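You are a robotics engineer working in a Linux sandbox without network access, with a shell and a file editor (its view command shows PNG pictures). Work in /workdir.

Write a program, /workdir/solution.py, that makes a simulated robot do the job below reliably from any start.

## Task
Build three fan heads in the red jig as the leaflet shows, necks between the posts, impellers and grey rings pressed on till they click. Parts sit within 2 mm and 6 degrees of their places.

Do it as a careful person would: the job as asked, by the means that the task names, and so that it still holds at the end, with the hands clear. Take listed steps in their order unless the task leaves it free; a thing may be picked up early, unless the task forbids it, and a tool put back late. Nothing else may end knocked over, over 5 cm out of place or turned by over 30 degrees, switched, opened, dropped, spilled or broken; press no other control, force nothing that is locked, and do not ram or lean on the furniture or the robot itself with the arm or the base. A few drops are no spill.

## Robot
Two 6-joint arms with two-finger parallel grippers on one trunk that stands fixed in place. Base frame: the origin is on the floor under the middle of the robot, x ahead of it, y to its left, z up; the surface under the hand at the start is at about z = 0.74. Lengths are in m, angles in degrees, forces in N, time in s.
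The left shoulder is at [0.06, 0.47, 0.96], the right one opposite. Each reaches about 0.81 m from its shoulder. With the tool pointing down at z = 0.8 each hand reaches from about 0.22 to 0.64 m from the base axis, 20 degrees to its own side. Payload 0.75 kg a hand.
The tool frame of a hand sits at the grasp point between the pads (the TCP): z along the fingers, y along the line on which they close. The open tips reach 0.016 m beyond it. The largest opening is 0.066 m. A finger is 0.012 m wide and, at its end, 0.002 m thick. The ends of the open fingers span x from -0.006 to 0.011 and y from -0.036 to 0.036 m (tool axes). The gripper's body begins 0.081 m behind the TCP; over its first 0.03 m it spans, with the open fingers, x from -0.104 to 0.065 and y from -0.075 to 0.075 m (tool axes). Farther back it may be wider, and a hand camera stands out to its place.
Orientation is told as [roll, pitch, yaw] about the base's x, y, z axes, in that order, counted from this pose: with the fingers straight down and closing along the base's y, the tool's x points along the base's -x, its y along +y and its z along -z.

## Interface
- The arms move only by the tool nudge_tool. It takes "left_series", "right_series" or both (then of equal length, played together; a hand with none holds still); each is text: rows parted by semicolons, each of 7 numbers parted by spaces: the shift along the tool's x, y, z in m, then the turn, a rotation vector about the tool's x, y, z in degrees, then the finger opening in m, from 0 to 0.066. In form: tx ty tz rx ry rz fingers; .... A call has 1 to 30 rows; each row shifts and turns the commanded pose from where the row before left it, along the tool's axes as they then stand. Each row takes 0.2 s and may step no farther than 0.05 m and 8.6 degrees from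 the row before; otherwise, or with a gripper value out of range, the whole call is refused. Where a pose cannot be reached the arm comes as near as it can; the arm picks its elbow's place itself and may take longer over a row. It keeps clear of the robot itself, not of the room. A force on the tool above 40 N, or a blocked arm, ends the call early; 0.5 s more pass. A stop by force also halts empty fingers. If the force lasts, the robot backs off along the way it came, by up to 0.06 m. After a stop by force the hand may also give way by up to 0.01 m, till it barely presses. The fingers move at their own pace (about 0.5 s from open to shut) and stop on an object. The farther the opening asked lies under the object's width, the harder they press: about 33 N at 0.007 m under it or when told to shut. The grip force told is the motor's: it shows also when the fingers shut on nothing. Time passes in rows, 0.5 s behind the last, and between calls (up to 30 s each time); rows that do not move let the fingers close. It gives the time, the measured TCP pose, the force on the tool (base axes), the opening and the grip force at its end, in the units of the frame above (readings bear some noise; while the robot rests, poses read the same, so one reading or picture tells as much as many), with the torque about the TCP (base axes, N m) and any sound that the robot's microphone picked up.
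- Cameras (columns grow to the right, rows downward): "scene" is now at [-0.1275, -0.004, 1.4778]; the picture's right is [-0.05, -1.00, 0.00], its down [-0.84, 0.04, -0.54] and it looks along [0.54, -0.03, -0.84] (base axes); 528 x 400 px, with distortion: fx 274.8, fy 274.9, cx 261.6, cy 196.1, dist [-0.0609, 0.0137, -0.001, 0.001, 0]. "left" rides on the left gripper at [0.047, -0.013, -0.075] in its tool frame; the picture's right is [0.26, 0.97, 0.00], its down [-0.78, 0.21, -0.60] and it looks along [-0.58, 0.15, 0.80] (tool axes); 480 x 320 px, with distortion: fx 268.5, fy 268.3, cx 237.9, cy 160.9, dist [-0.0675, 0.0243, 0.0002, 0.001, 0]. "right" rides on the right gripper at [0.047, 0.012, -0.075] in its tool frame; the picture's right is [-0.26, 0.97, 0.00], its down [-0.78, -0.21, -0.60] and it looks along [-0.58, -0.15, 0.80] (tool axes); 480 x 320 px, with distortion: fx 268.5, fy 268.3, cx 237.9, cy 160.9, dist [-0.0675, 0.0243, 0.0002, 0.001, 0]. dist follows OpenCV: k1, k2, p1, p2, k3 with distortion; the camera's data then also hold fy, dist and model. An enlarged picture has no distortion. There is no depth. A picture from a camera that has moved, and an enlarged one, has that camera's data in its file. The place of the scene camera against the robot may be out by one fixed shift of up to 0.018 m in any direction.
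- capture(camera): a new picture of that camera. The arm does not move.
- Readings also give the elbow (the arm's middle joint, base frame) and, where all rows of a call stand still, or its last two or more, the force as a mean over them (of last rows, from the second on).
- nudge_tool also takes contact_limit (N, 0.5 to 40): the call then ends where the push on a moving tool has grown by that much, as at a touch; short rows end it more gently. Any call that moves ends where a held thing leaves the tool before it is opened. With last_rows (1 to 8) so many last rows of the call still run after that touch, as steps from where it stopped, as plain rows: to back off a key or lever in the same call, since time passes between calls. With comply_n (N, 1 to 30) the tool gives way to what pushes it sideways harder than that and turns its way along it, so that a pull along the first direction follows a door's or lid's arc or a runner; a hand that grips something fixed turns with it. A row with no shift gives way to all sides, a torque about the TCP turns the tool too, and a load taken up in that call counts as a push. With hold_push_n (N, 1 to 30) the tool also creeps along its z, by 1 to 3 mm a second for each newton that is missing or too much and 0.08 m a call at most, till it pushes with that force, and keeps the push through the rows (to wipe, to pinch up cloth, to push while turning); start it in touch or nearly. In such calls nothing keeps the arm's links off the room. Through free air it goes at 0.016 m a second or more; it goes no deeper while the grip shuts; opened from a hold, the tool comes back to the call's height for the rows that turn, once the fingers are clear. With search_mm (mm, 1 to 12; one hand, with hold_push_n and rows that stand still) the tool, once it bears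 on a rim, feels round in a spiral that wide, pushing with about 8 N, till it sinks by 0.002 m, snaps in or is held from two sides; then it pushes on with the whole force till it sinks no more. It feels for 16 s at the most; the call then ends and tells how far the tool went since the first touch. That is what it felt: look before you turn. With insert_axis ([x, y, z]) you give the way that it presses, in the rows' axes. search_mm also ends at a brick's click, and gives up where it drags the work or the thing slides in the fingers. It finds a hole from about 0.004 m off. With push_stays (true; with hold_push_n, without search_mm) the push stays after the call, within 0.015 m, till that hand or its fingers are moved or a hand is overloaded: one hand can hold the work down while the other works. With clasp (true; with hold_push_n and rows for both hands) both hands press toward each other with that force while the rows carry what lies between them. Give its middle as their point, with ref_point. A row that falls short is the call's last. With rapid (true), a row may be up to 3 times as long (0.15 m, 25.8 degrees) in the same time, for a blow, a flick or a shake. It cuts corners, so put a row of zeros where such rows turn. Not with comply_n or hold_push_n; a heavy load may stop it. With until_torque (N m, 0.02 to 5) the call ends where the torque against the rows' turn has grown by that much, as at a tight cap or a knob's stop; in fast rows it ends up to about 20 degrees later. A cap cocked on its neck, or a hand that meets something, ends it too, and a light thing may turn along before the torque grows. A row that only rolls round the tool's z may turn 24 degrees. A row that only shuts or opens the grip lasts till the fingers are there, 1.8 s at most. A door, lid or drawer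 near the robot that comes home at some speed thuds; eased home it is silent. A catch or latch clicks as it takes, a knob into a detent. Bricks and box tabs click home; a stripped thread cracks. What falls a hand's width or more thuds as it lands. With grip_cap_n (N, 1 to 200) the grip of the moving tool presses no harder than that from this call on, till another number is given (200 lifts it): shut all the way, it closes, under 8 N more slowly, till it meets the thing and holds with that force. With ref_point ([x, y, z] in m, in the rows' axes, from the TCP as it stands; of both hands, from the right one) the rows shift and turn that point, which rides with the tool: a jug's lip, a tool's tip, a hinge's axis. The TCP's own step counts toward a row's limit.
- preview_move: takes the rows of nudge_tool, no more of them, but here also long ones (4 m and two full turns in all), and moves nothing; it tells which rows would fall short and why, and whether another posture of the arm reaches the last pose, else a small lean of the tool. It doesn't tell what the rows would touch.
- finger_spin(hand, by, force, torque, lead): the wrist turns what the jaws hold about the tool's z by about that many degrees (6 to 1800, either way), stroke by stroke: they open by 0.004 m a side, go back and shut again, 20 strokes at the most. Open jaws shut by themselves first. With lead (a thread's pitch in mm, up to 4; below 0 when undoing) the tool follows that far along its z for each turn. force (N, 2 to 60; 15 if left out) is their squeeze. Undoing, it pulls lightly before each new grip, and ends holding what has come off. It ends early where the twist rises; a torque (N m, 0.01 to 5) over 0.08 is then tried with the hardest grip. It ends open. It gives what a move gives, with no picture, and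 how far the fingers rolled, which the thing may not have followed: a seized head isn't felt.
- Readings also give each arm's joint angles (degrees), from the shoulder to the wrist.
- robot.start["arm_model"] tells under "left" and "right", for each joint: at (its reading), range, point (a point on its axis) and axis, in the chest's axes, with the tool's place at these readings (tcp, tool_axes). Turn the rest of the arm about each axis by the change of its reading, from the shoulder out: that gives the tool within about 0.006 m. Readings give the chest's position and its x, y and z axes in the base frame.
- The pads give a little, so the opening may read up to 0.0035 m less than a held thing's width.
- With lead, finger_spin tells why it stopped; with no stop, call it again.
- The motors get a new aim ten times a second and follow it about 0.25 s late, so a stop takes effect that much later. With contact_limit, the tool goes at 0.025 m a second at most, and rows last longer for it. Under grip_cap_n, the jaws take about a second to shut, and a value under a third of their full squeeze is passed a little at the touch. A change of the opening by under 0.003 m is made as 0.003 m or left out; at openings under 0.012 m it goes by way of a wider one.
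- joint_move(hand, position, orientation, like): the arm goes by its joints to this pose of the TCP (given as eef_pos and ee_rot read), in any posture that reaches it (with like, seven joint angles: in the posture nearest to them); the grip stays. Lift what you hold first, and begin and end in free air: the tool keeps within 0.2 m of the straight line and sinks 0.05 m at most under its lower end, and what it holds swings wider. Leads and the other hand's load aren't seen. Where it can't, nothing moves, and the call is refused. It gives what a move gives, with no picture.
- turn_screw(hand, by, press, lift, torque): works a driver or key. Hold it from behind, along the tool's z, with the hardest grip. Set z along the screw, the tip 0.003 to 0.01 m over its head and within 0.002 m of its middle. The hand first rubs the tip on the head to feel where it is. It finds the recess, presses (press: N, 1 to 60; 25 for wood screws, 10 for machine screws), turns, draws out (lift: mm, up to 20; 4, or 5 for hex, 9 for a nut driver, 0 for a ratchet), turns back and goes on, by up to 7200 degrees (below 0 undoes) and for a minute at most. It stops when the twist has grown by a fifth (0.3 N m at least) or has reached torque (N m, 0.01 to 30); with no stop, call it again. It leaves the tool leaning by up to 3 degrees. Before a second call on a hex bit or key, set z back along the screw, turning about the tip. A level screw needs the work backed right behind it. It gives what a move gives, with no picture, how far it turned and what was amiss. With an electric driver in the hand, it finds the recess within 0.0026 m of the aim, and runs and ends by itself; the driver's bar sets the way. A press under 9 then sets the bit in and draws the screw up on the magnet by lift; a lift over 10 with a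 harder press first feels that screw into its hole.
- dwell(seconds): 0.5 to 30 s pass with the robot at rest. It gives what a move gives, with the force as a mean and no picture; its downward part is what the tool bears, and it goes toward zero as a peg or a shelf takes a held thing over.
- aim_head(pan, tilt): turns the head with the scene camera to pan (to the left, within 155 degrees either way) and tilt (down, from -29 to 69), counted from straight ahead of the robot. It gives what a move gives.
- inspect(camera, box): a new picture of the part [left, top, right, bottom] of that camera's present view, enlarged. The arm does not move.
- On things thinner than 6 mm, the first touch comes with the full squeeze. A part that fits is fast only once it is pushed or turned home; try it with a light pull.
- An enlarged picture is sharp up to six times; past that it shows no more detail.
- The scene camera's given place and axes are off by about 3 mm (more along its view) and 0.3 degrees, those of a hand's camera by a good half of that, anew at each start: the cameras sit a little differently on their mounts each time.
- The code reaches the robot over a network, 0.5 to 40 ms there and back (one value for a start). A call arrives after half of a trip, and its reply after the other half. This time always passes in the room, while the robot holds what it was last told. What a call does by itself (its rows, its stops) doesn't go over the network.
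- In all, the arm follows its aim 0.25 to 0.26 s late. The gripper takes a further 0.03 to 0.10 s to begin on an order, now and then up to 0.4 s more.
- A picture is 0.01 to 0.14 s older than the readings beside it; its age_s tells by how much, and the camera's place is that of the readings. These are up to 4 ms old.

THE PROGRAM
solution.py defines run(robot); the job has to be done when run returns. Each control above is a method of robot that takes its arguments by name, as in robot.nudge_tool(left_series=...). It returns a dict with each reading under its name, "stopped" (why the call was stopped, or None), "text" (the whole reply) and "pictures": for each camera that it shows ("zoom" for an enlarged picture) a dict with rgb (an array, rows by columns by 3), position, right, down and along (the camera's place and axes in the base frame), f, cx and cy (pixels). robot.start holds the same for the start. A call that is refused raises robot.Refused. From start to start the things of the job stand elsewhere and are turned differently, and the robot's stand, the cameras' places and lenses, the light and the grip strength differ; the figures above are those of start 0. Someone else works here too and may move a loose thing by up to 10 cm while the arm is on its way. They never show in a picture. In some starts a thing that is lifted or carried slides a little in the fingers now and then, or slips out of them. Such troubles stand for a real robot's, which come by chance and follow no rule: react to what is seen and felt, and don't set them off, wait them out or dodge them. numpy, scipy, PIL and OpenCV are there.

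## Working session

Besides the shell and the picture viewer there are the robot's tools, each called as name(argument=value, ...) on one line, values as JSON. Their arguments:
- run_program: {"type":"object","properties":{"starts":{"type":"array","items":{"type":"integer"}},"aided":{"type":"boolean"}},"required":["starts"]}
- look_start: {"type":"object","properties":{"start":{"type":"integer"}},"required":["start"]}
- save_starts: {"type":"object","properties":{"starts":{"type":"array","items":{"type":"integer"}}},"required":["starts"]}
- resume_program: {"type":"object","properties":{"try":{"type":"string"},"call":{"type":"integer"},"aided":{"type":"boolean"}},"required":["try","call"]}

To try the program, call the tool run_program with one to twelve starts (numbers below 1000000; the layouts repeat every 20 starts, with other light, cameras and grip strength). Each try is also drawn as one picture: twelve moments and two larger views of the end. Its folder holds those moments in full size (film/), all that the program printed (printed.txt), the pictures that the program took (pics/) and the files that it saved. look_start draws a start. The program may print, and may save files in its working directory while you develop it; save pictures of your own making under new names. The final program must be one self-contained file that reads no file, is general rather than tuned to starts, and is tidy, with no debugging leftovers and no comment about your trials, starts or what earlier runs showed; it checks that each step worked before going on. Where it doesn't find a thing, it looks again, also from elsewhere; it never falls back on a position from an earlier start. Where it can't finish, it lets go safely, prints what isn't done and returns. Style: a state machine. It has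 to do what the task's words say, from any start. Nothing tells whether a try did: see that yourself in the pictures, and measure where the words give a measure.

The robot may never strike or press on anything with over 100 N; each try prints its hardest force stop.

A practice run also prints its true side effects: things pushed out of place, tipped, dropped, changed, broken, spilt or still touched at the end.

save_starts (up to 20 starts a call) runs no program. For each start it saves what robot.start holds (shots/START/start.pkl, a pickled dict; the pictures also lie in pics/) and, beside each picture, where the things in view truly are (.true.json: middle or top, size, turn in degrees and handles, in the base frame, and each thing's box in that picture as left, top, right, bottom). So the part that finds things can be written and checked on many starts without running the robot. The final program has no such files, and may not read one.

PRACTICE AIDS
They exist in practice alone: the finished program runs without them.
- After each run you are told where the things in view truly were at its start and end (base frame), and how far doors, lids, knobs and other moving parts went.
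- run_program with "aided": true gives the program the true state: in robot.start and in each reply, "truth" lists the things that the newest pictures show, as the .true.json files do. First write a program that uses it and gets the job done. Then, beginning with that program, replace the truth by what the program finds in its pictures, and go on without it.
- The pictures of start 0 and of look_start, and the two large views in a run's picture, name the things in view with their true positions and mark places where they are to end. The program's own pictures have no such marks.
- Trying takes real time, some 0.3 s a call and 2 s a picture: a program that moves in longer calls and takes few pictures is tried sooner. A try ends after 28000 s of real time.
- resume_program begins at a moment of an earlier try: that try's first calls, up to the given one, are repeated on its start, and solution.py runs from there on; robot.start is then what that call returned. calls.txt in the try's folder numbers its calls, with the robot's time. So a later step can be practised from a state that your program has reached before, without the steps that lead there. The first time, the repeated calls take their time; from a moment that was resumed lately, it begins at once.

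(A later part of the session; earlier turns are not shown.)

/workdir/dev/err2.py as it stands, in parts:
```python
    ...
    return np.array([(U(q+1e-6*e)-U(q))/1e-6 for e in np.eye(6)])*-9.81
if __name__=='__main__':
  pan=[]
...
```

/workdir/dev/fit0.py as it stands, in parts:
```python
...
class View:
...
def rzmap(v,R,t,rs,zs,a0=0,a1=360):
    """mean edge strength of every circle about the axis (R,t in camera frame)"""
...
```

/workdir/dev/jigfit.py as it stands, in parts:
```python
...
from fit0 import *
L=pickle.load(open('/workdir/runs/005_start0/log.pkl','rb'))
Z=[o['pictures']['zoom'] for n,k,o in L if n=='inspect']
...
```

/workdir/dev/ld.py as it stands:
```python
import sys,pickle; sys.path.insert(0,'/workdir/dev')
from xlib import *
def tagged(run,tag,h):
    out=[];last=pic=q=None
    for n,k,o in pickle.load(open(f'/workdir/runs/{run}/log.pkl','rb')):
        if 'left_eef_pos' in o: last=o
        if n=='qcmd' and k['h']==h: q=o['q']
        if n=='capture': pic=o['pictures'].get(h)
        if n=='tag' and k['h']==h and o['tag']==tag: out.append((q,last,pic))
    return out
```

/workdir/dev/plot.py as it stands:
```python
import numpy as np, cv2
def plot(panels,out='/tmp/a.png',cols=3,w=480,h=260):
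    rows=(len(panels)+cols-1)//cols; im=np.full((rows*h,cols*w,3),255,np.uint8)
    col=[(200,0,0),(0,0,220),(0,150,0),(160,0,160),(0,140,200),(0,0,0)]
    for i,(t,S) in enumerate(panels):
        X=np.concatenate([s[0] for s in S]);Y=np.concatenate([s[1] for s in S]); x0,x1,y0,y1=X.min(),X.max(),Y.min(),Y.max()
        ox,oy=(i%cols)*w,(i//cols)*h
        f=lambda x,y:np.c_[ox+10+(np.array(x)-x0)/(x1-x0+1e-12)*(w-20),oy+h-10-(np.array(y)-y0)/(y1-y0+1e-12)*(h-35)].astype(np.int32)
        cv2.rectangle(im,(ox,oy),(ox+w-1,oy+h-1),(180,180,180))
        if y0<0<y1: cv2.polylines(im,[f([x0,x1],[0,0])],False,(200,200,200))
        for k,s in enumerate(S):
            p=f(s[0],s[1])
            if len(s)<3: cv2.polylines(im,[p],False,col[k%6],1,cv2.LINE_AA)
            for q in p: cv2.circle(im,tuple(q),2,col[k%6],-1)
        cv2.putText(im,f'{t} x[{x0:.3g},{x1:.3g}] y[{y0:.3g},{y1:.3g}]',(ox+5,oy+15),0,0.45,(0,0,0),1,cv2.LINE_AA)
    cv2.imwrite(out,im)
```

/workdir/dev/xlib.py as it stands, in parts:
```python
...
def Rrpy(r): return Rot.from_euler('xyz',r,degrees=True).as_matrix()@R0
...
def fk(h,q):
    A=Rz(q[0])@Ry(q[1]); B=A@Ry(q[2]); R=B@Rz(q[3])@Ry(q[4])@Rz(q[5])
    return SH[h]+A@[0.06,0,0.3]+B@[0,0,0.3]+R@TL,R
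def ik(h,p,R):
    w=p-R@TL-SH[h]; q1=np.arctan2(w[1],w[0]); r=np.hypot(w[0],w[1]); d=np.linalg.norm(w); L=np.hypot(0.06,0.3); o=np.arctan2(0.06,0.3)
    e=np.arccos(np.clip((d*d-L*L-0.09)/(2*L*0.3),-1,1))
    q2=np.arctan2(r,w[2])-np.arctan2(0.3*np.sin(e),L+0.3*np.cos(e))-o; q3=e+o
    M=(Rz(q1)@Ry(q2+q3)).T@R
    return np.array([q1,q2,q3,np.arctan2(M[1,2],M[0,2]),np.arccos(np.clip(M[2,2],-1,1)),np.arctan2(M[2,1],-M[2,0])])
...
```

```bash
cd /workdir
cat > dev/prof.py <<'EOF'
from ld import *
from fit0 import *
CAL={'left':([.19,.52,-.54,-.39,-.06,.43],[-.24,-.21,.58],[-.04,.02,0]),'right':([-.09,-.04,-.06,.71,-1.32,2.27],[-1.35,-.88,-1.13],[-.02,-.19,.02])}
def truecam(h,o,p):
    pr,Rr=np.array(o[h+'_eef_pos']),Rrpy(o[h+'_ee_rot']); q=ik(h,pr,Rr); a,b,c=CAL[h]
    pt,Rt=fk(h,q+np.radians(a)); pt=pt+Rt@(np.array(b)/1000); Rt=Rt@Rot.from_rotvec(c,degrees=True).as_matrix()
    v=View(p); D=Rt@Rr.T; v.o=pt+D@(v.o-pr); v.R=D@v.R; return v
if __name__=='__main__':
    L=pickle.load(open('/workdir/runs/005_start0/log.pkl','rb')); V=[]
    for n,k,o in L:
        if 'left_eef_pos' in o: last=o
        if n=='inspect' and k['camera']!='scene': V.append(truecam(k['camera'],last,o['pictures']['zoom']))
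    parts=[('barrel',[0.481,0.259],(0.0285,0.036)),('grille',[0.572,0.261],(0.0255,0.017)),('ring',[0.655,0.258],(0.0285,0.012)),('motor',[0.508,-0.388],(0.009,0.020)),('imp',[0.58,-0.405],(0.0075,0.015)),('carr',[0.66,-0.42],(0.025,0.008))]
    ims=[]
    for v,(nm,c,(r0,z0)) in zip(V,parts):
        rs=np.arange(0.0005,0.031,0.0001); zs=np.arange(-0.002,0.039,0.0001)
        def sc(c,fine=False):
            m=rzmap(v,v.R.T,v.R.T@(np.r_[c,0.744]-v.o),np.arange(r0-0.0015,r0+0.0015,0.0002),np.array([z0])); return m.max()
        cs=[np.array(c)+[a,b] for a in np.arange(-0.009,0.009,0.0004) for b in np.arange(-0.005,0.005,0.0004)]
        c=max(cs,key=sc); c=max([c+[a,b] for a in np.arange(-4,5)*1e-4 for b in np.arange(-4,5)*1e-4],key=sc); print(nm,c)
        m=rzmap(v,v.R.T,v.R.T@(np.r_[c,0.744]-v.o),rs,zs)
        from scipy.ndimage import maximum_filter
        pk=np.argwhere((m==maximum_filter(m,9))&(m>0.55*m.max())); pk=sorted(pk,key=lambda a:-m[a[0],a[1]])[:9]
        print('  ',[(round(float(rs[j])*1000,1),round(float(zs[i])*1000,1),round(float(m[i,j]),1)) for i,j in pk])
        im=cv2.applyColorMap((255*((m-m.min())/(m.max()-m.min()))).astype(np.uint8)[::-1],cv2.COLORMAP_INFERNO); im=cv2.resize(im,None,fx=1.5,fy=1.5)
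        for k in range(0,31,5): cv2.putText(im,str(k),(int((k-0.5)*15),610),0,0.4,(255,255,255))
        for k in range(0,39,5): cv2.putText(im,'-'+str(k),(0,int((38.9-k)*15)+4),0,0.4,(255,255,255))
        cv2.putText(im,nm,(60,20),0,0.6,(255,255,255)); ims.append(im)
    cv2.imwrite('/tmp/a.png',np.vstack([np.hstack(ims[:3]),np.hstack(ims[3:])]))
EOF
cd dev; python3 prof.py
```

```text
barrel [0.4899 0.2598]
   [(21.4, 38.9, 6.0), (23.3, 37.1, 4.4), (26.8, 32.8, 4.1), (27.2, 38.9, 3.8), (26.9, 36.0, 3.8), (25.7, 8.8, 3.7), (25.2, 34.7, 3.6), (24.2, 38.9, 3.6), (26.6, 12.8, 3.4)]
grille [0.5712 0.2621]
   [(22.1, 22.1, 7.6), (26.5, 17.2, 7.2), (22.6, 23.7, 7.1), (11.3, 17.2, 7.1), (23.8, 22.2, 6.8), (8.6, 16.8, 5.8), (24.9, 20.7, 5.6), (23.1, 20.6, 5.3), (0.5, 35.0, 5.3)]
ring [0.6566 0.2587]
   [(27.9, 11.9, 6.9), (21.4, 11.3, 6.6), (0.5, 34.0, 5.3), (0.5, 29.3, 4.5), (22.3, 12.5, 4.5), (3.2, 31.8, 3.9), (28.3, 5.1, 3.8), (24.1, 15.3, 3.8)]
motor [ 0.5121 -0.3873]
   [(0.7, 29.6, 5.8), (3.7, 21.2, 5.3), (0.8, 27.2, 5.0), (8.8, 19.9, 4.9), (0.5, 28.0, 4.8), (0.5, 15.3, 4.8), (0.9, 20.8, 4.7), (0.8, 22.1, 4.2), (1.5, 23.7, 4.0)]
imp [ 0.5836 -0.4038]
   [(7.9, 15.0, 4.0), (0.5, 36.9, 3.3), (0.5, 35.6, 3.3), (22.6, 6.6, 2.8), (22.1, 8.8, 2.7), (2.8, 31.7, 2.5), (16.3, 17.9, 2.5), (15.9, 18.7, 2.5), (0.7, 0.6, 2.4)]
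carr [ 0.6659 -0.4186]
   [(15.3, 16.0, 7.4), (23.4, 7.8, 6.3), (16.6, 15.9, 5.9), (25.2, 7.8, 5.7), (16.1, 15.0, 5.5), (16.1, 17.3, 5.5), (24.5, 6.3, 4.9), (16.8, 14.2, 4.9), (15.5, 14.2, 4.7)]
```

View /tmp/a.png

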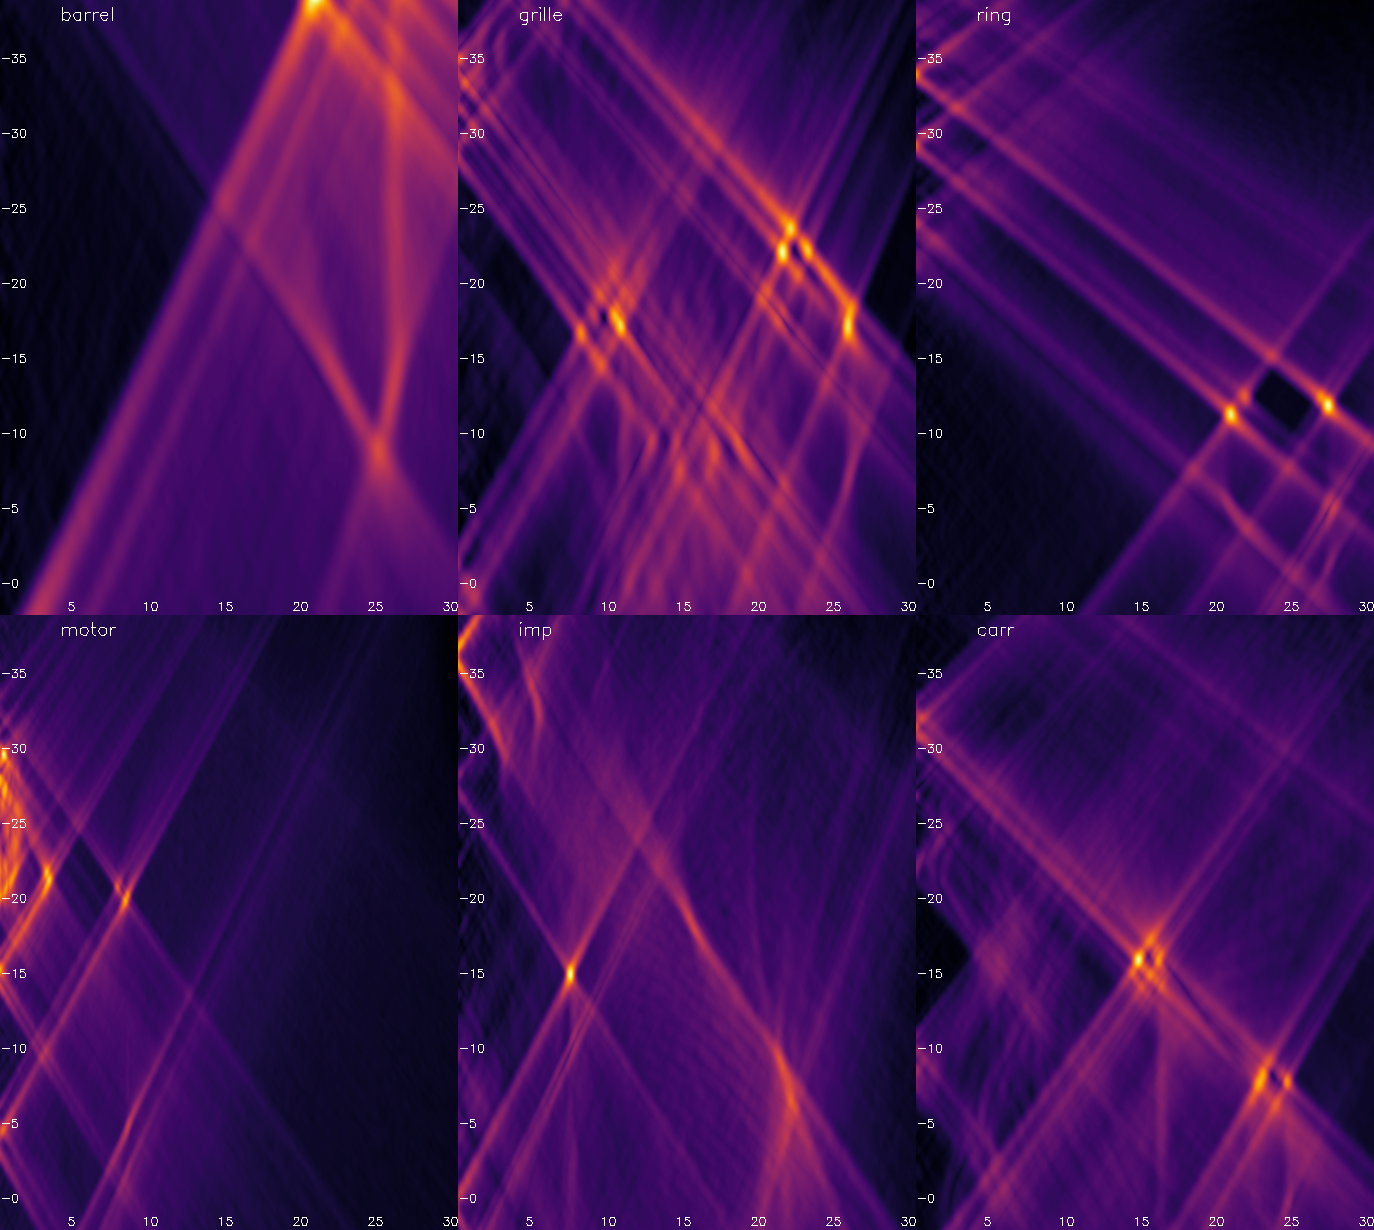

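```bash
cd /workdir; ls; ls dev runs; cat dev/xlib.py
```

```text
dev
pics
runs
shots
solution.py
start0
dev:
an5.py
an6.py
cam.py
e1.py
e2.py
e3.py
e4.py
e5.py
e6.py
err1.py
err2.py
fit0.py
jigba.pkl
jigba.py
jigfit.py
ld.py
mont.py
plot.py
prof.py
xlib.py

runs:
002_start0
003_start0
004_start0
005_start0
006_start0
007_start0
008_start0
import pickle, time, numpy as np
from PIL import Image
from scipy.spatial.transform import Rotation as Rot
R0=np.diag([-1.,1,-1])
def Rrpy(r): return Rot.from_euler('xyz',r,degrees=True).as_matrix()@R0
def rpy(R): return Rot.from_matrix(R@R0.T).as_euler('xyz',degrees=True)
class X:
    def __init__(s,robot):
        s.r=robot; s.last=robot.start; s.log=[('start',{},robot.start)]
        s.cmd={h:(np.array(robot.start[h+'_eef_pos']),Rrpy(robot.start[h+'_ee_rot'])) for h in('left','right')}
        s.w={h:0.066 for h in ('left','right')}
    def call(s,name,**k):
        t=time.time()
        o=getattr(s.r,name)(**k)
        s.log.append((name,k,o))
        if 'left_eef_pos' in o: s.last=o
        s.dt=time.time()-t
        return o
    def pose(s,h): return np.array(s.last[h+'_eef_pos']),Rrpy(s.last[h+'_ee_rot'])
    def rows(s,h,p,R,w,step=0.04,n=None,frm=None):
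        p0,Ra=frm if frm is not None else s.cmd[h]
        rv=Rot.from_matrix(Ra.T@R).as_rotvec()
        n=n or max(1,int(np.ceil(max(np.linalg.norm(p-p0)/step,np.degrees(np.linalg.norm(rv))/8))))
        out=[];Rc=Ra
        for i in range(n):
            out.append(list(Rc.T@(p-p0)/n)+list(np.degrees(rv/n))+[w])
            Rc=Rc@Rot.from_rotvec(rv/n).as_matrix()
        return out
    def send(s,h,rows,**k):
        return s.call('nudge_tool',**{h+'_series':'; '.join(' '.join('%.6f'%v for v in r) for r in rows)},**k)
    def go(s,h,p,r=None,w=None,step=0.04,n=None,meas=False,**k):
        R=s.cmd[h][1] if r is None else (Rrpy(r) if np.ndim(r)==1 else r)
        if w is not None: s.w[h]=w
        p=np.array(p,float)
        o=s.send(h,s.rows(h,p,R,s.w[h],step,n,s.pose(h) if meas else None),**k)
        s.cmd[h]=(p,R)
        if o['stopped']: s.show(h,o)
        return o
    def show(s,h,o,tag=''):
        print(tag,'t',o['t'],'cmd',np.round(s.cmd[h][0],4),np.round(rpy(s.cmd[h][1]),1),'got',o[h+'_eef_pos'],o[h+'_ee_rot'],'F',o[h+'_wrist_force'],'w',o[h+'_width'],o[h+'_gripper_force'],o['stopped'],list(o.get('pictures',{})),'dt %.1f'%s.dt)
    def save(s,n='log.pkl'): pickle.dump(s.log,open(n,'wb'))
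import cv2
def KD(p):
    return np.array([[p['f'],0,p['cx']],[0,p.get('fy',p['f']),p['cy']],[0,0,1.]]), np.array(p.get('dist',[0,0,0,0,0]),float)
def Rc(p): return np.array([p['right'],p['down'],p['along']]).T
def proj(p,P):
    K,D=KD(p); Q=(np.array(P,float).reshape(-1,3)-p['position'])@Rc(p)
    return cv2.projectPoints(Q,np.zeros(3),np.zeros(3),K,D)[0].reshape(-1,2)
def snap(x,cam,name):
    p=x.call('capture',camera=cam)['pictures'][cam]; Image.fromarray(p['rgb']).save(name+'.png'); return p
def zoom(x,cam,P,k,name,p=None):
    p=p or x.call('capture',camera=cam)['pictures'][cam]
    u,v=proj(p,P)[0]; H,W=p['rgb'].shape[:2]; a,b=W/k/2,H/k/2
    u=np.clip(u,a,W-a); v=np.clip(v,b,H-b)
    z=x.call('inspect',camera=cam,box=[int(round(t)) for t in (u-a,v-b,u+a,v+b)])['pictures']['zoom']
    Image.fromarray(z['rgb']).save(name+'.png'); return z
def lean(head,tilt,spin=0):
    return (Rot.from_euler('z',head,degrees=True)*Rot.from_euler('y',-tilt,degrees=True)).as_matrix()@R0@Rot.from_euler('z',spin,degrees=True).as_matrix()
def Rz(a): c,s=np.cos(a),np.sin(a); return np.array([[c,-s,0],[s,c,0],[0,0,1.]])
def Ry(a): c,s=np.cos(a),np.sin(a); return np.array([[c,0,s],[0,1.,0],[-s,0,c]])
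SH={'left':np.array([0.06,0.47,0.96]),'right':np.array([0.06,-0.47,0.96])}
TL=np.array([0,0,0.1998])
def qread(o,h):
    j=np.radians(o[h+'_joint angles']); s=-1 if h=='left' else 1
    return np.array([s*j[0],j[1],j[3],s*j[4],j[5],s*j[6]])
def fk(h,q):
    A=Rz(q[0])@Ry(q[1]); B=A@Ry(q[2]); R=B@Rz(q[3])@Ry(q[4])@Rz(q[5])
    return SH[h]+A@[0.06,0,0.3]+B@[0,0,0.3]+R@TL,R
def ik(h,p,R):
    w=p-R@TL-SH[h]; q1=np.arctan2(w[1],w[0]); r=np.hypot(w[0],w[1]); d=np.linalg.norm(w); L=np.hypot(0.06,0.3); o=np.arctan2(0.06,0.3)
    e=np.arccos(np.clip((d*d-L*L-0.09)/(2*L*0.3),-1,1))
    q2=np.arctan2(r,w[2])-np.arctan2(0.3*np.sin(e),L+0.3*np.cos(e))-o; q3=e+o
    M=(Rz(q1)@Ry(q2+q3)).T@R
    return np.array([q1,q2,q3,np.arctan2(M[1,2],M[0,2]),np.arccos(np.clip(M[2,2],-1,1)),np.arctan2(M[2,1],-M[2,0])])
def heading(h,p): return np.degrees(np.arctan2(p[1]-SH[h][1],p[0]-SH[h][0]))
def qnear(q,q0):
    q=q.copy(); q[5]=q0[5]+(q[5]-q0[5]+np.pi)%(2*np.pi)-np.pi; return q
def qof(x,h):
    if not hasattr(x,'q'): x.q={}
    if h not in x.q: x.q[h]=ik(h,*x.cmd[h])
    return x.q[h]
def qgo(x,h,qs,w=None,hold=0,show=False,**k):
    """joint-space path through the waypoints qs"""
    if w is not None: x.w[h]=w
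    rows=[]; q0=qof(x,h); p0,Ra=x.cmd[h]
    for q in np.atleast_2d(qs):
        n=1
        while True:
            P=[fk(h,q0+(q-q0)*i/n) for i in range(n+1)]
            if all(np.linalg.norm(a[0]-b[0])<0.045 and Rot.from_matrix(a[1].T@b[1]).magnitude()<np.radians(8.3) for a,b in zip(P,P[1:])): break
            n+=1
        for p,R in P[1:]:
            rows.append(list(Ra.T@(p-p0))+list(Rot.from_matrix(Ra.T@R).as_rotvec(degrees=True))+[x.w[h]]); p0,Ra=p,R
        q0=q
    rows+=[[0]*6+[x.w[h]]]*hold
    for i in range(0,len(rows),30): o=x.send(h,rows[i:i+30],**k)
    x.q[h]=q0; x.cmd[h]=(p0,Ra); x.log.append(('qcmd',{'h':h},{'q':q0.copy()}))
    if show or o['stopped'] or 'reach' in o['text']: x.show(h,o)
    return o
def ok(h,p,R):
    q=ik(h,p,R); return np.degrees(q[2])>28 and abs(np.degrees(q[5]))<172
```

```bash
cd /workdir; cat dev/fit0.py; cat dev/jigba.py; cat dev/prof.py; cat dev/ld.py; cat dev/plot.py
```

```text
import numpy as np, cv2
from scipy.spatial.transform import Rotation as Rot
from scipy.optimize import least_squares
from scipy.ndimage import gaussian_filter1d
class View:
    def __init__(s,p):
        s.p=p; s.img=p['rgb'].astype(np.float32); s.f=np.array([p['f'],p.get('fy',p['f'])]); s.c=np.array([p['cx'],p['cy']])
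        s.D=np.array(p.get('dist',[0]*5),float); s.R=np.array([p['right'],p['down'],p['along']]).T
        s.R=Rot.from_matrix(s.R).as_matrix(); s.o=np.array(p['position'],float)
    def pc(s,Q):
        x=Q[...,0]/Q[...,2]; y=Q[...,1]/Q[...,2]; k1,k2,p1,p2,_=s.D; r=x*x+y*y; g=1+k1*r+k2*r*r
        return np.stack([x*g+2*p1*x*y+p2*(r+2*x*x),y*g+p1*(r+2*y*y)+2*p2*x*y],-1)*s.f+s.c
    def proj(s,P,R=None,o=None): return s.pc((P-(s.o if o is None else o))@(s.R if R is None else R))
    def rays(s,uv):
        K=np.array([[s.f[0],0,s.c[0]],[0,s.f[1],s.c[1]],[0,0,1]]); n=cv2.undistortPoints(np.array(uv,float).reshape(-1,1,2),K,s.D).reshape(-1,2)
        return np.c_[n,np.ones(len(n))]
    def onz(s,uv,z):
        r=s.rays(uv)@s.R.T; return s.o+r*((z-s.o[2])/r[:,2:])
    def edges(s,uv,t,rng,pol=0,sig=0.8):
        n=np.c_[-t[:,1],t[:,0]]; k=np.arange(-rng-2,rng+2.01,0.5)
        pr=0
        for a in (-1.5,0,1.5):
            g=(uv[:,None]+k[None,:,None]*n[:,None]+a*t[:,None]).astype(np.float32)
            pr=pr+cv2.remap(s.img,g[...,0],g[...,1],cv2.INTER_LINEAR,borderMode=cv2.BORDER_REPLICATE)/3
        d=gaussian_filter1d(pr,sig*2,axis=1,order=1)*2; m=np.linalg.norm(d,axis=2)
        m=m*((d.sum(2)*np.reshape(pol,(-1,1)))>=0)
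        w=m*np.exp(-0.5*(k/rng)**2); pk=np.zeros_like(m,bool); pk[:,1:-1]=(m[:,1:-1]>=m[:,:-2])&(m[:,1:-1]>m[:,2:]); w=w*pk*(np.abs(k)<=rng)
        i=np.clip(w.argmax(1),1,len(k)-2); r=np.arange(len(i)); a,b,c=m[r,i-1],m[r,i],m[r,i+1]
        off=k[i]+0.25*(a-c)/np.minimum(a-2*b+c,-1e-6)
        H,W=s.img.shape[:2]
        ok=(w[r,i]>0)&(uv[:,0]>2)&(uv[:,0]<W-3)&(uv[:,1]>2)&(uv[:,1]<H-3)
        return uv+off[:,None]*n,n,b*ok
def circle(r,z,c=(0,0),a0=0,a1=360,n=90):
    a=np.radians(np.linspace(a0,a1,n,endpoint=False)); 
    return np.c_[c[0]+r*np.cos(a),c[1]+r*np.sin(a),z+0*a],np.c_[-np.sin(a),np.cos(a),0*a]
def line(a,b,n=30):
    a,b=np.array(a,float),np.array(b,float); t=(np.arange(n)+.5)[:,None]/n
    return a+t*(b-a),np.tile((b-a)/np.linalg.norm(b-a),(n,1))
def rzmap(v,R,t,rs,zs,a0=0,a1=360):
    """mean edge strength of every circle about the axis (R,t in camera frame)"""
    g=cv2.GaussianBlur(v.img,(0,0),0.7); gx=cv2.Sobel(g,-1,1,0)/8; gy=cv2.Sobel(g,-1,0,1)/8
    a=np.radians(np.linspace(a0,a1,120,endpoint=False)); out=np.zeros((len(zs),len(rs)))
    for i,z in enumerate(zs):
        P=np.stack([rs[:,None]*np.cos(a),rs[:,None]*np.sin(a),z+0*rs[:,None]*a],-1); T=np.stack([-np.sin(a),np.cos(a),0*a],-1)
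        u=v.pc(P@R.T+t); d=v.pc((P+1e-5*T)@R.T+t)-u; d/=np.linalg.norm(d,axis=2,keepdims=True); u=u.astype(np.float32)
        X=cv2.remap(gx,u[...,0],u[...,1],1); Y=cv2.remap(gy,u[...,0],u[...,1],1)
        out[i]=np.sqrt(np.linalg.norm(-X*d[...,1:]+Y*d[...,:1],axis=2)).mean(1)
    return out
from ld import *
from fit0 import *
from scipy.ndimage import distance_transform_edt as edt
from scipy.sparse import lil_matrix
J=np.array([0.597,-0.060,0.75])
G=dict(ro=0.0337,rc=0.0300,ri=0.0285,h=0.004,hc=0.0025,sx1=0.0365,sx0=-0.0455,sr=0.0049,sz=0.001,px1=0.0455,px0=-0.061,py=0.1445,pt=0.009,sy=0.0475,
       qx1=-0.034,qx0=-0.050,qy0=0.0095,qy1=0.0155,qh=0.033)
names=list(G)
def model(g,full=True):
    E=[];K=[]
    def add(e,k): E.append(e);K.extend([k]*len(e[0]))
    for x in (g['sx0'],g['sx1']):
        for y in (-g['sy'],g['sy']): add(circle(g['sr'],g['sz'],(x,y),n=16),'screw')
    a,b,c=g['px0'],g['px1'],g['py']
    add(line([b,-c,0],[b,c,0],60),'far'); add(line([a,c,0],[a,-c,0],60),'near'); add(line([a,-c,0],[b,-c,0],24),'r'); add(line([b,c,0],[a,c,0],24),'l')
    z=-g['pt']
    add(line([a,c,z],[a,-c,z],60),'nearb');add(line([a,-c,z],[b,-c,z],24),'rb'); add(line([b,c,z],[a,c,z],24),'lb');add(line([b,-c,z],[b,c,z],60),'farb')
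    for y in (-0.095,0,0.095):
        add(circle(g['ro'],g['h'],(0,y),-140,140,50),'ro'); add(circle(g['ri'],g['hc'],(0,y),-140,140,50),'ri')
    return np.vstack([e[0] for e in E]),np.vstack([e[1] for e in E]),np.array(K)
def pr(x,v,P): return v.pc(Rot.from_rotvec(x[:3]).apply(P)+x[3:])
def vis(x,P,T,K):
    c=-Rot.from_rotvec(x[:3]).inv().apply(x[3:]); d=c-P; d/=np.linalg.norm(d,axis=1,keepdims=True); out=np.cross(T,[0,0,1]); f=(d*out).sum(1)
    m=np.ones(len(P),bool)
    b=np.isin(K,['nearb','rb','lb','farb']); m[b]=f[b]>0.3
    t=np.isin(K,['near','r','l','far']); m[t]=(f[t]<-0.02)|(f[t]>0.3)
    m[K=='ro']=f[K=='ro']>0.25; m[K=='ri']=f[K=='ri']<-0.25
    m&=(Rot.from_rotvec(x[:3]).apply(P)+x[3:])[:,2]>0.04
    return m,(t&(f<0))|b|(K=='screw')
def meas(v,x,g,rng):
    P,T,K=model(g); u=pr(x,v,P); t=pr(x,v,P+1e-5*T)-u; t/=np.linalg.norm(t,axis=1,keepdims=True)
    m,col=vis(x,P,T,K); u=np.clip(u,-50,1000)
    pol=np.where(K=='screw',-1,1)
    a=v.red.edges(u,t,rng,-pol); b=v.edges(u,t,rng,np.where(K=='ri',1,-1))
    e=[np.where(col[:,None],a[0],b[0]),a[1],np.where(col,a[2],b[2])]
    ui=np.clip(np.round(e[0]).astype(int),0,[479,319])
    e[2]=(e[2]>2)*m*v.free[ui[:,1],ui[:,0]]*np.where(col,1,0.6)
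    return e
def prep(p):
    v=View(p); a=v.img; v.red=View(p); v.red.img=np.repeat((a[...,0]-a[...,1])[...,None],3,2)
    s=cv2.GaussianBlur(a,(0,0),1.5); dark=(np.abs(s[...,0]-s[...,1])<9)&(s.max(2)<85)
    v.free=edt(~cv2.morphologyEx(dark.astype(np.uint8),cv2.MORPH_OPEN,np.ones((7,7))).astype(bool))>4
    return v
def init(v,g,x):
    P,T,K=model(g); m,col=vis(x,P,T,K); m&=col
    r=cv2.GaussianBlur(v.red.img[...,0],(0,0),2.5); gx=cv2.Sobel(r,-1,1,0)*v.free; gy=cv2.Sobel(r,-1,0,1)*v.free; best=(-1,)
    for rz in np.radians(np.arange(-6,6.1,1.5)):
      for sc in (0.92,0.96,1,1.04,1.08):
        R=Rot.from_rotvec([0,0,rz]); y=np.r_[(R*Rot.from_rotvec(x[:3])).as_rotvec(),R.apply(x[3:])*[1,1,sc]]
        u=pr(y,v,P[m]); t=pr(y,v,P[m]+1e-5*T[m])-u; t/=np.linalg.norm(t,axis=1,keepdims=True); n=np.c_[-t[:,1],t[:,0]]*np.where(K[m]=='screw',1,-1)[:,None]
        d=np.mgrid[-45:46:3,-45:46:3].reshape(2,-1).T; U=np.round(np.clip(u,-100,900)[None]+d[:,None]).astype(int); ins=(U>=0).all(2)&(U<[480,320]).all(2); U=np.clip(U,0,[479,319])
        s=(np.clip(gx[U[...,1],U[...,0]]*n[:,0]+gy[U[...,1],U[...,0]]*n[:,1],0,60)*ins).sum(1); i=s.argmax()
        if s[i]>best[0]: best=(s[i],y,d[i])
    _,y,d=best; R=Rot.from_rotvec([-d[1]/268,d[0]/268,0])
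    return np.r_[(R*Rot.from_rotvec(y[:3])).as_rotvec(),R.apply(y[3:])]
def track(v,g,x,rngs=(10,8,5,3,2)):
    P=model(g)[0]
    for rng in rngs:
        e=meas(v,x,g,rng); f=lambda x:((pr(x,v,P)-e[0])*e[1]).sum(1)*e[2]
        x=least_squares(f,x,loss='cauchy',f_scale=rng/6,x_scale=1e-3).x
    r=f(x)[e[2]>0]; return x,len(r),np.median(np.abs(r))
if __name__=='__main__':
    V=[];X=[];META=[]
    for h in ('left','right'):
        for q,o,p in tagged('006_start0','calib',h):
            v=prep(p); x=np.r_[Rot.from_matrix(v.R.T).as_rotvec(),v.R.T@(J-v.o)]
            x,n,e=track(v,G,init(v,G,x)); print(h,n,round(e,2),end=' | ')
            V.append(v);X.append(x);META.append((h,q,o,n,e))
    g0=np.array([G[k] for k in names]); g=g0.copy()
    for rng in (3,2,2,1.5):
        gd=dict(zip(names,g)); M=[meas(v,x,gd,rng) for v,x in zip(V,X)]
        for it in range(4):
            H=np.eye(len(g))*300**2; b=-(g-g0)*300**2; P=model(dict(zip(names,g)))[0]; dP=[model(dict(zip(names,g+1e-6*e)))[0] for e in np.eye(len(g))]; keep=[]
            for v,x,e in zip(V,X,M):
                f=lambda x,P:((pr(x,v,P)-e[0])*e[1]).sum(1)*e[2]
                r=f(x,P); w=1/np.sqrt(1+(r/0.3)**2); A=np.array([(f(x+1e-6*d,P)-r)/1e-6 for d in np.eye(6)]).T*w[:,None]; B=np.array([(f(x,p)-r)/1e-6 for p in dP]).T*w[:,None]; r=r*w
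                Ap=np.linalg.pinv(A); B2=B-A@(Ap@B); r2=r-A@(Ap@r); H+=B2.T@B2; b-=B2.T@r2; keep.append((Ap@r,Ap@B))
            dg=np.linalg.solve(H,b); g+=dg; X=[x-a-B@dg for x,(a,B) in zip(X,keep)]
        print({k:round(float(v)*1000,2) for k,v in zip(names,g)})
    gd=dict(zip(names,g)); out=[]
    for v,x,m in zip(V,X,META):
        x,n,e=track(v,gd,x,(2,1.5)); out.append(('calib',m[0],m[1],m[2],v.p,x,n,e)); print(n,round(e,2),end=' | ')
    for h in ('left','right'):
        x=None
        for q,o,p in tagged('006_start0','fric',h):
            v=prep(p)
            if x is None: x=init(v,gd,np.r_[Rot.from_matrix(v.R.T).as_rotvec(),v.R.T@(J-v.o)])
            x,n,e=track(v,gd,x); out.append(('fric',h,q,o,p,x,n,e))
    pickle.dump((gd,out),open('/workdir/dev/jigba.pkl','wb'))
from ld import *
from fit0 import *
CAL={'left':([.19,.52,-.54,-.39,-.06,.43],[-.24,-.21,.58],[-.04,.02,0]),'right':([-.09,-.04,-.06,.71,-1.32,2.27],[-1.35,-.88,-1.13],[-.02,-.19,.02])}
def truecam(h,o,p):
    pr,Rr=np.array(o[h+'_eef_pos']),Rrpy(o[h+'_ee_rot']); q=ik(h,pr,Rr); a,b,c=CAL[h]
    pt,Rt=fk(h,q+np.radians(a)); pt=pt+Rt@(np.array(b)/1000); Rt=Rt@Rot.from_rotvec(c,degrees=True).as_matrix()
    v=View(p); D=Rt@Rr.T; v.o=pt+D@(v.o-pr); v.R=D@v.R; return v
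if __name__=='__main__':
    L=pickle.load(open('/workdir/runs/005_start0/log.pkl','rb')); V=[]
    for n,k,o in L:
        if 'left_eef_pos' in o: last=o
        if n=='inspect' and k['camera']!='scene': V.append(truecam(k['camera'],last,o['pictures']['zoom']))
    parts=[('barrel',[0.481,0.259],(0.0285,0.036)),('grille',[0.572,0.261],(0.0255,0.017)),('ring',[0.655,0.258],(0.0285,0.012)),('motor',[0.508,-0.388],(0.009,0.020)),('imp',[0.58,-0.405],(0.0075,0.015)),('carr',[0.66,-0.42],(0.025,0.008))]
    ims=[]
    for v,(nm,c,(r0,z0)) in zip(V,parts):
        rs=np.arange(0.0005,0.031,0.0001); zs=np.arange(-0.002,0.039,0.0001)
        def sc(c,fine=False):
            m=rzmap(v,v.R.T,v.R.T@(np.r_[c,0.744]-v.o),np.arange(r0-0.0015,r0+0.0015,0.0002),np.array([z0])); return m.max()
        cs=[np.array(c)+[a,b] for a in np.arange(-0.009,0.009,0.0004) for b in np.arange(-0.005,0.005,0.0004)]
        c=max(cs,key=sc); c=max([c+[a,b] for a in np.arange(-4,5)*1e-4 for b in np.arange(-4,5)*1e-4],key=sc); print(nm,c)
        m=rzmap(v,v.R.T,v.R.T@(np.r_[c,0.744]-v.o),rs,zs)
        from scipy.ndimage import maximum_filter
        pk=np.argwhere((m==maximum_filter(m,9))&(m>0.55*m.max())); pk=sorted(pk,key=lambda a:-m[a[0],a[1]])[:9]
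        print('  ',[(round(float(rs[j])*1000,1),round(float(zs[i])*1000,1),round(float(m[i,j]),1)) for i,j in pk])
        im=cv2.applyColorMap((255*((m-m.min())/(m.max()-m.min()))).astype(np.uint8)[::-1],cv2.COLORMAP_INFERNO); im=cv2.resize(im,None,fx=1.5,fy=1.5)
        for k in range(0,31,5): cv2.putText(im,str(k),(int((k-0.5)*15),610),0,0.4,(255,255,255))
        for k in range(0,39,5): cv2.putText(im,'-'+str(k),(0,int((38.9-k)*15)+4),0,0.4,(255,255,255))
        cv2.putText(im,nm,(60,20),0,0.6,(255,255,255)); ims.append(im)
    cv2.imwrite('/tmp/a.png',np.vstack([np.hstack(ims[:3]),np.hstack(ims[3:])]))
import sys,pickle; sys.path.insert(0,'/workdir/dev')
from xlib import *
def tagged(run,tag,h):
    out=[];last=pic=q=None
    for n,k,o in pickle.load(open(f'/workdir/runs/{run}/log.pkl','rb')):
        if 'left_eef_pos' in o: last=o
        if n=='qcmd' and k['h']==h: q=o['q']
        if n=='capture': pic=o['pictures'].get(h)
        if n=='tag' and k['h']==h and o['tag']==tag: out.append((q,last,pic))
    return out
import numpy as np, cv2
def plot(panels,out='/tmp/a.png',cols=3,w=480,h=260):
    rows=(len(panels)+cols-1)//cols; im=np.full((rows*h,cols*w,3),255,np.uint8)
    col=[(200,0,0),(0,0,220),(0,150,0),(160,0,160),(0,140,200),(0,0,0)]
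    for i,(t,S) in enumerate(panels):
        X=np.concatenate([s[0] for s in S]);Y=np.concatenate([s[1] for s in S]); x0,x1,y0,y1=X.min(),X.max(),Y.min(),Y.max()
        ox,oy=(i%cols)*w,(i//cols)*h
        f=lambda x,y:np.c_[ox+10+(np.array(x)-x0)/(x1-x0+1e-12)*(w-20),oy+h-10-(np.array(y)-y0)/(y1-y0+1e-12)*(h-35)].astype(np.int32)
        cv2.rectangle(im,(ox,oy),(ox+w-1,oy+h-1),(180,180,180))
        if y0<0<y1: cv2.polylines(im,[f([x0,x1],[0,0])],False,(200,200,200))
        for k,s in enumerate(S):
            p=f(s[0],s[1])
            if len(s)<3: cv2.polylines(im,[p],False,col[k%6],1,cv2.LINE_AA)
            for q in p: cv2.circle(im,tuple(q),2,col[k%6],-1)
        cv2.putText(im,f'{t} x[{x0:.3g},{x1:.3g}] y[{y0:.3g},{y1:.3g}]',(ox+5,oy+15),0,0.45,(0,0,0),1,cv2.LINE_AA)
    cv2.imwrite(out,im)
```

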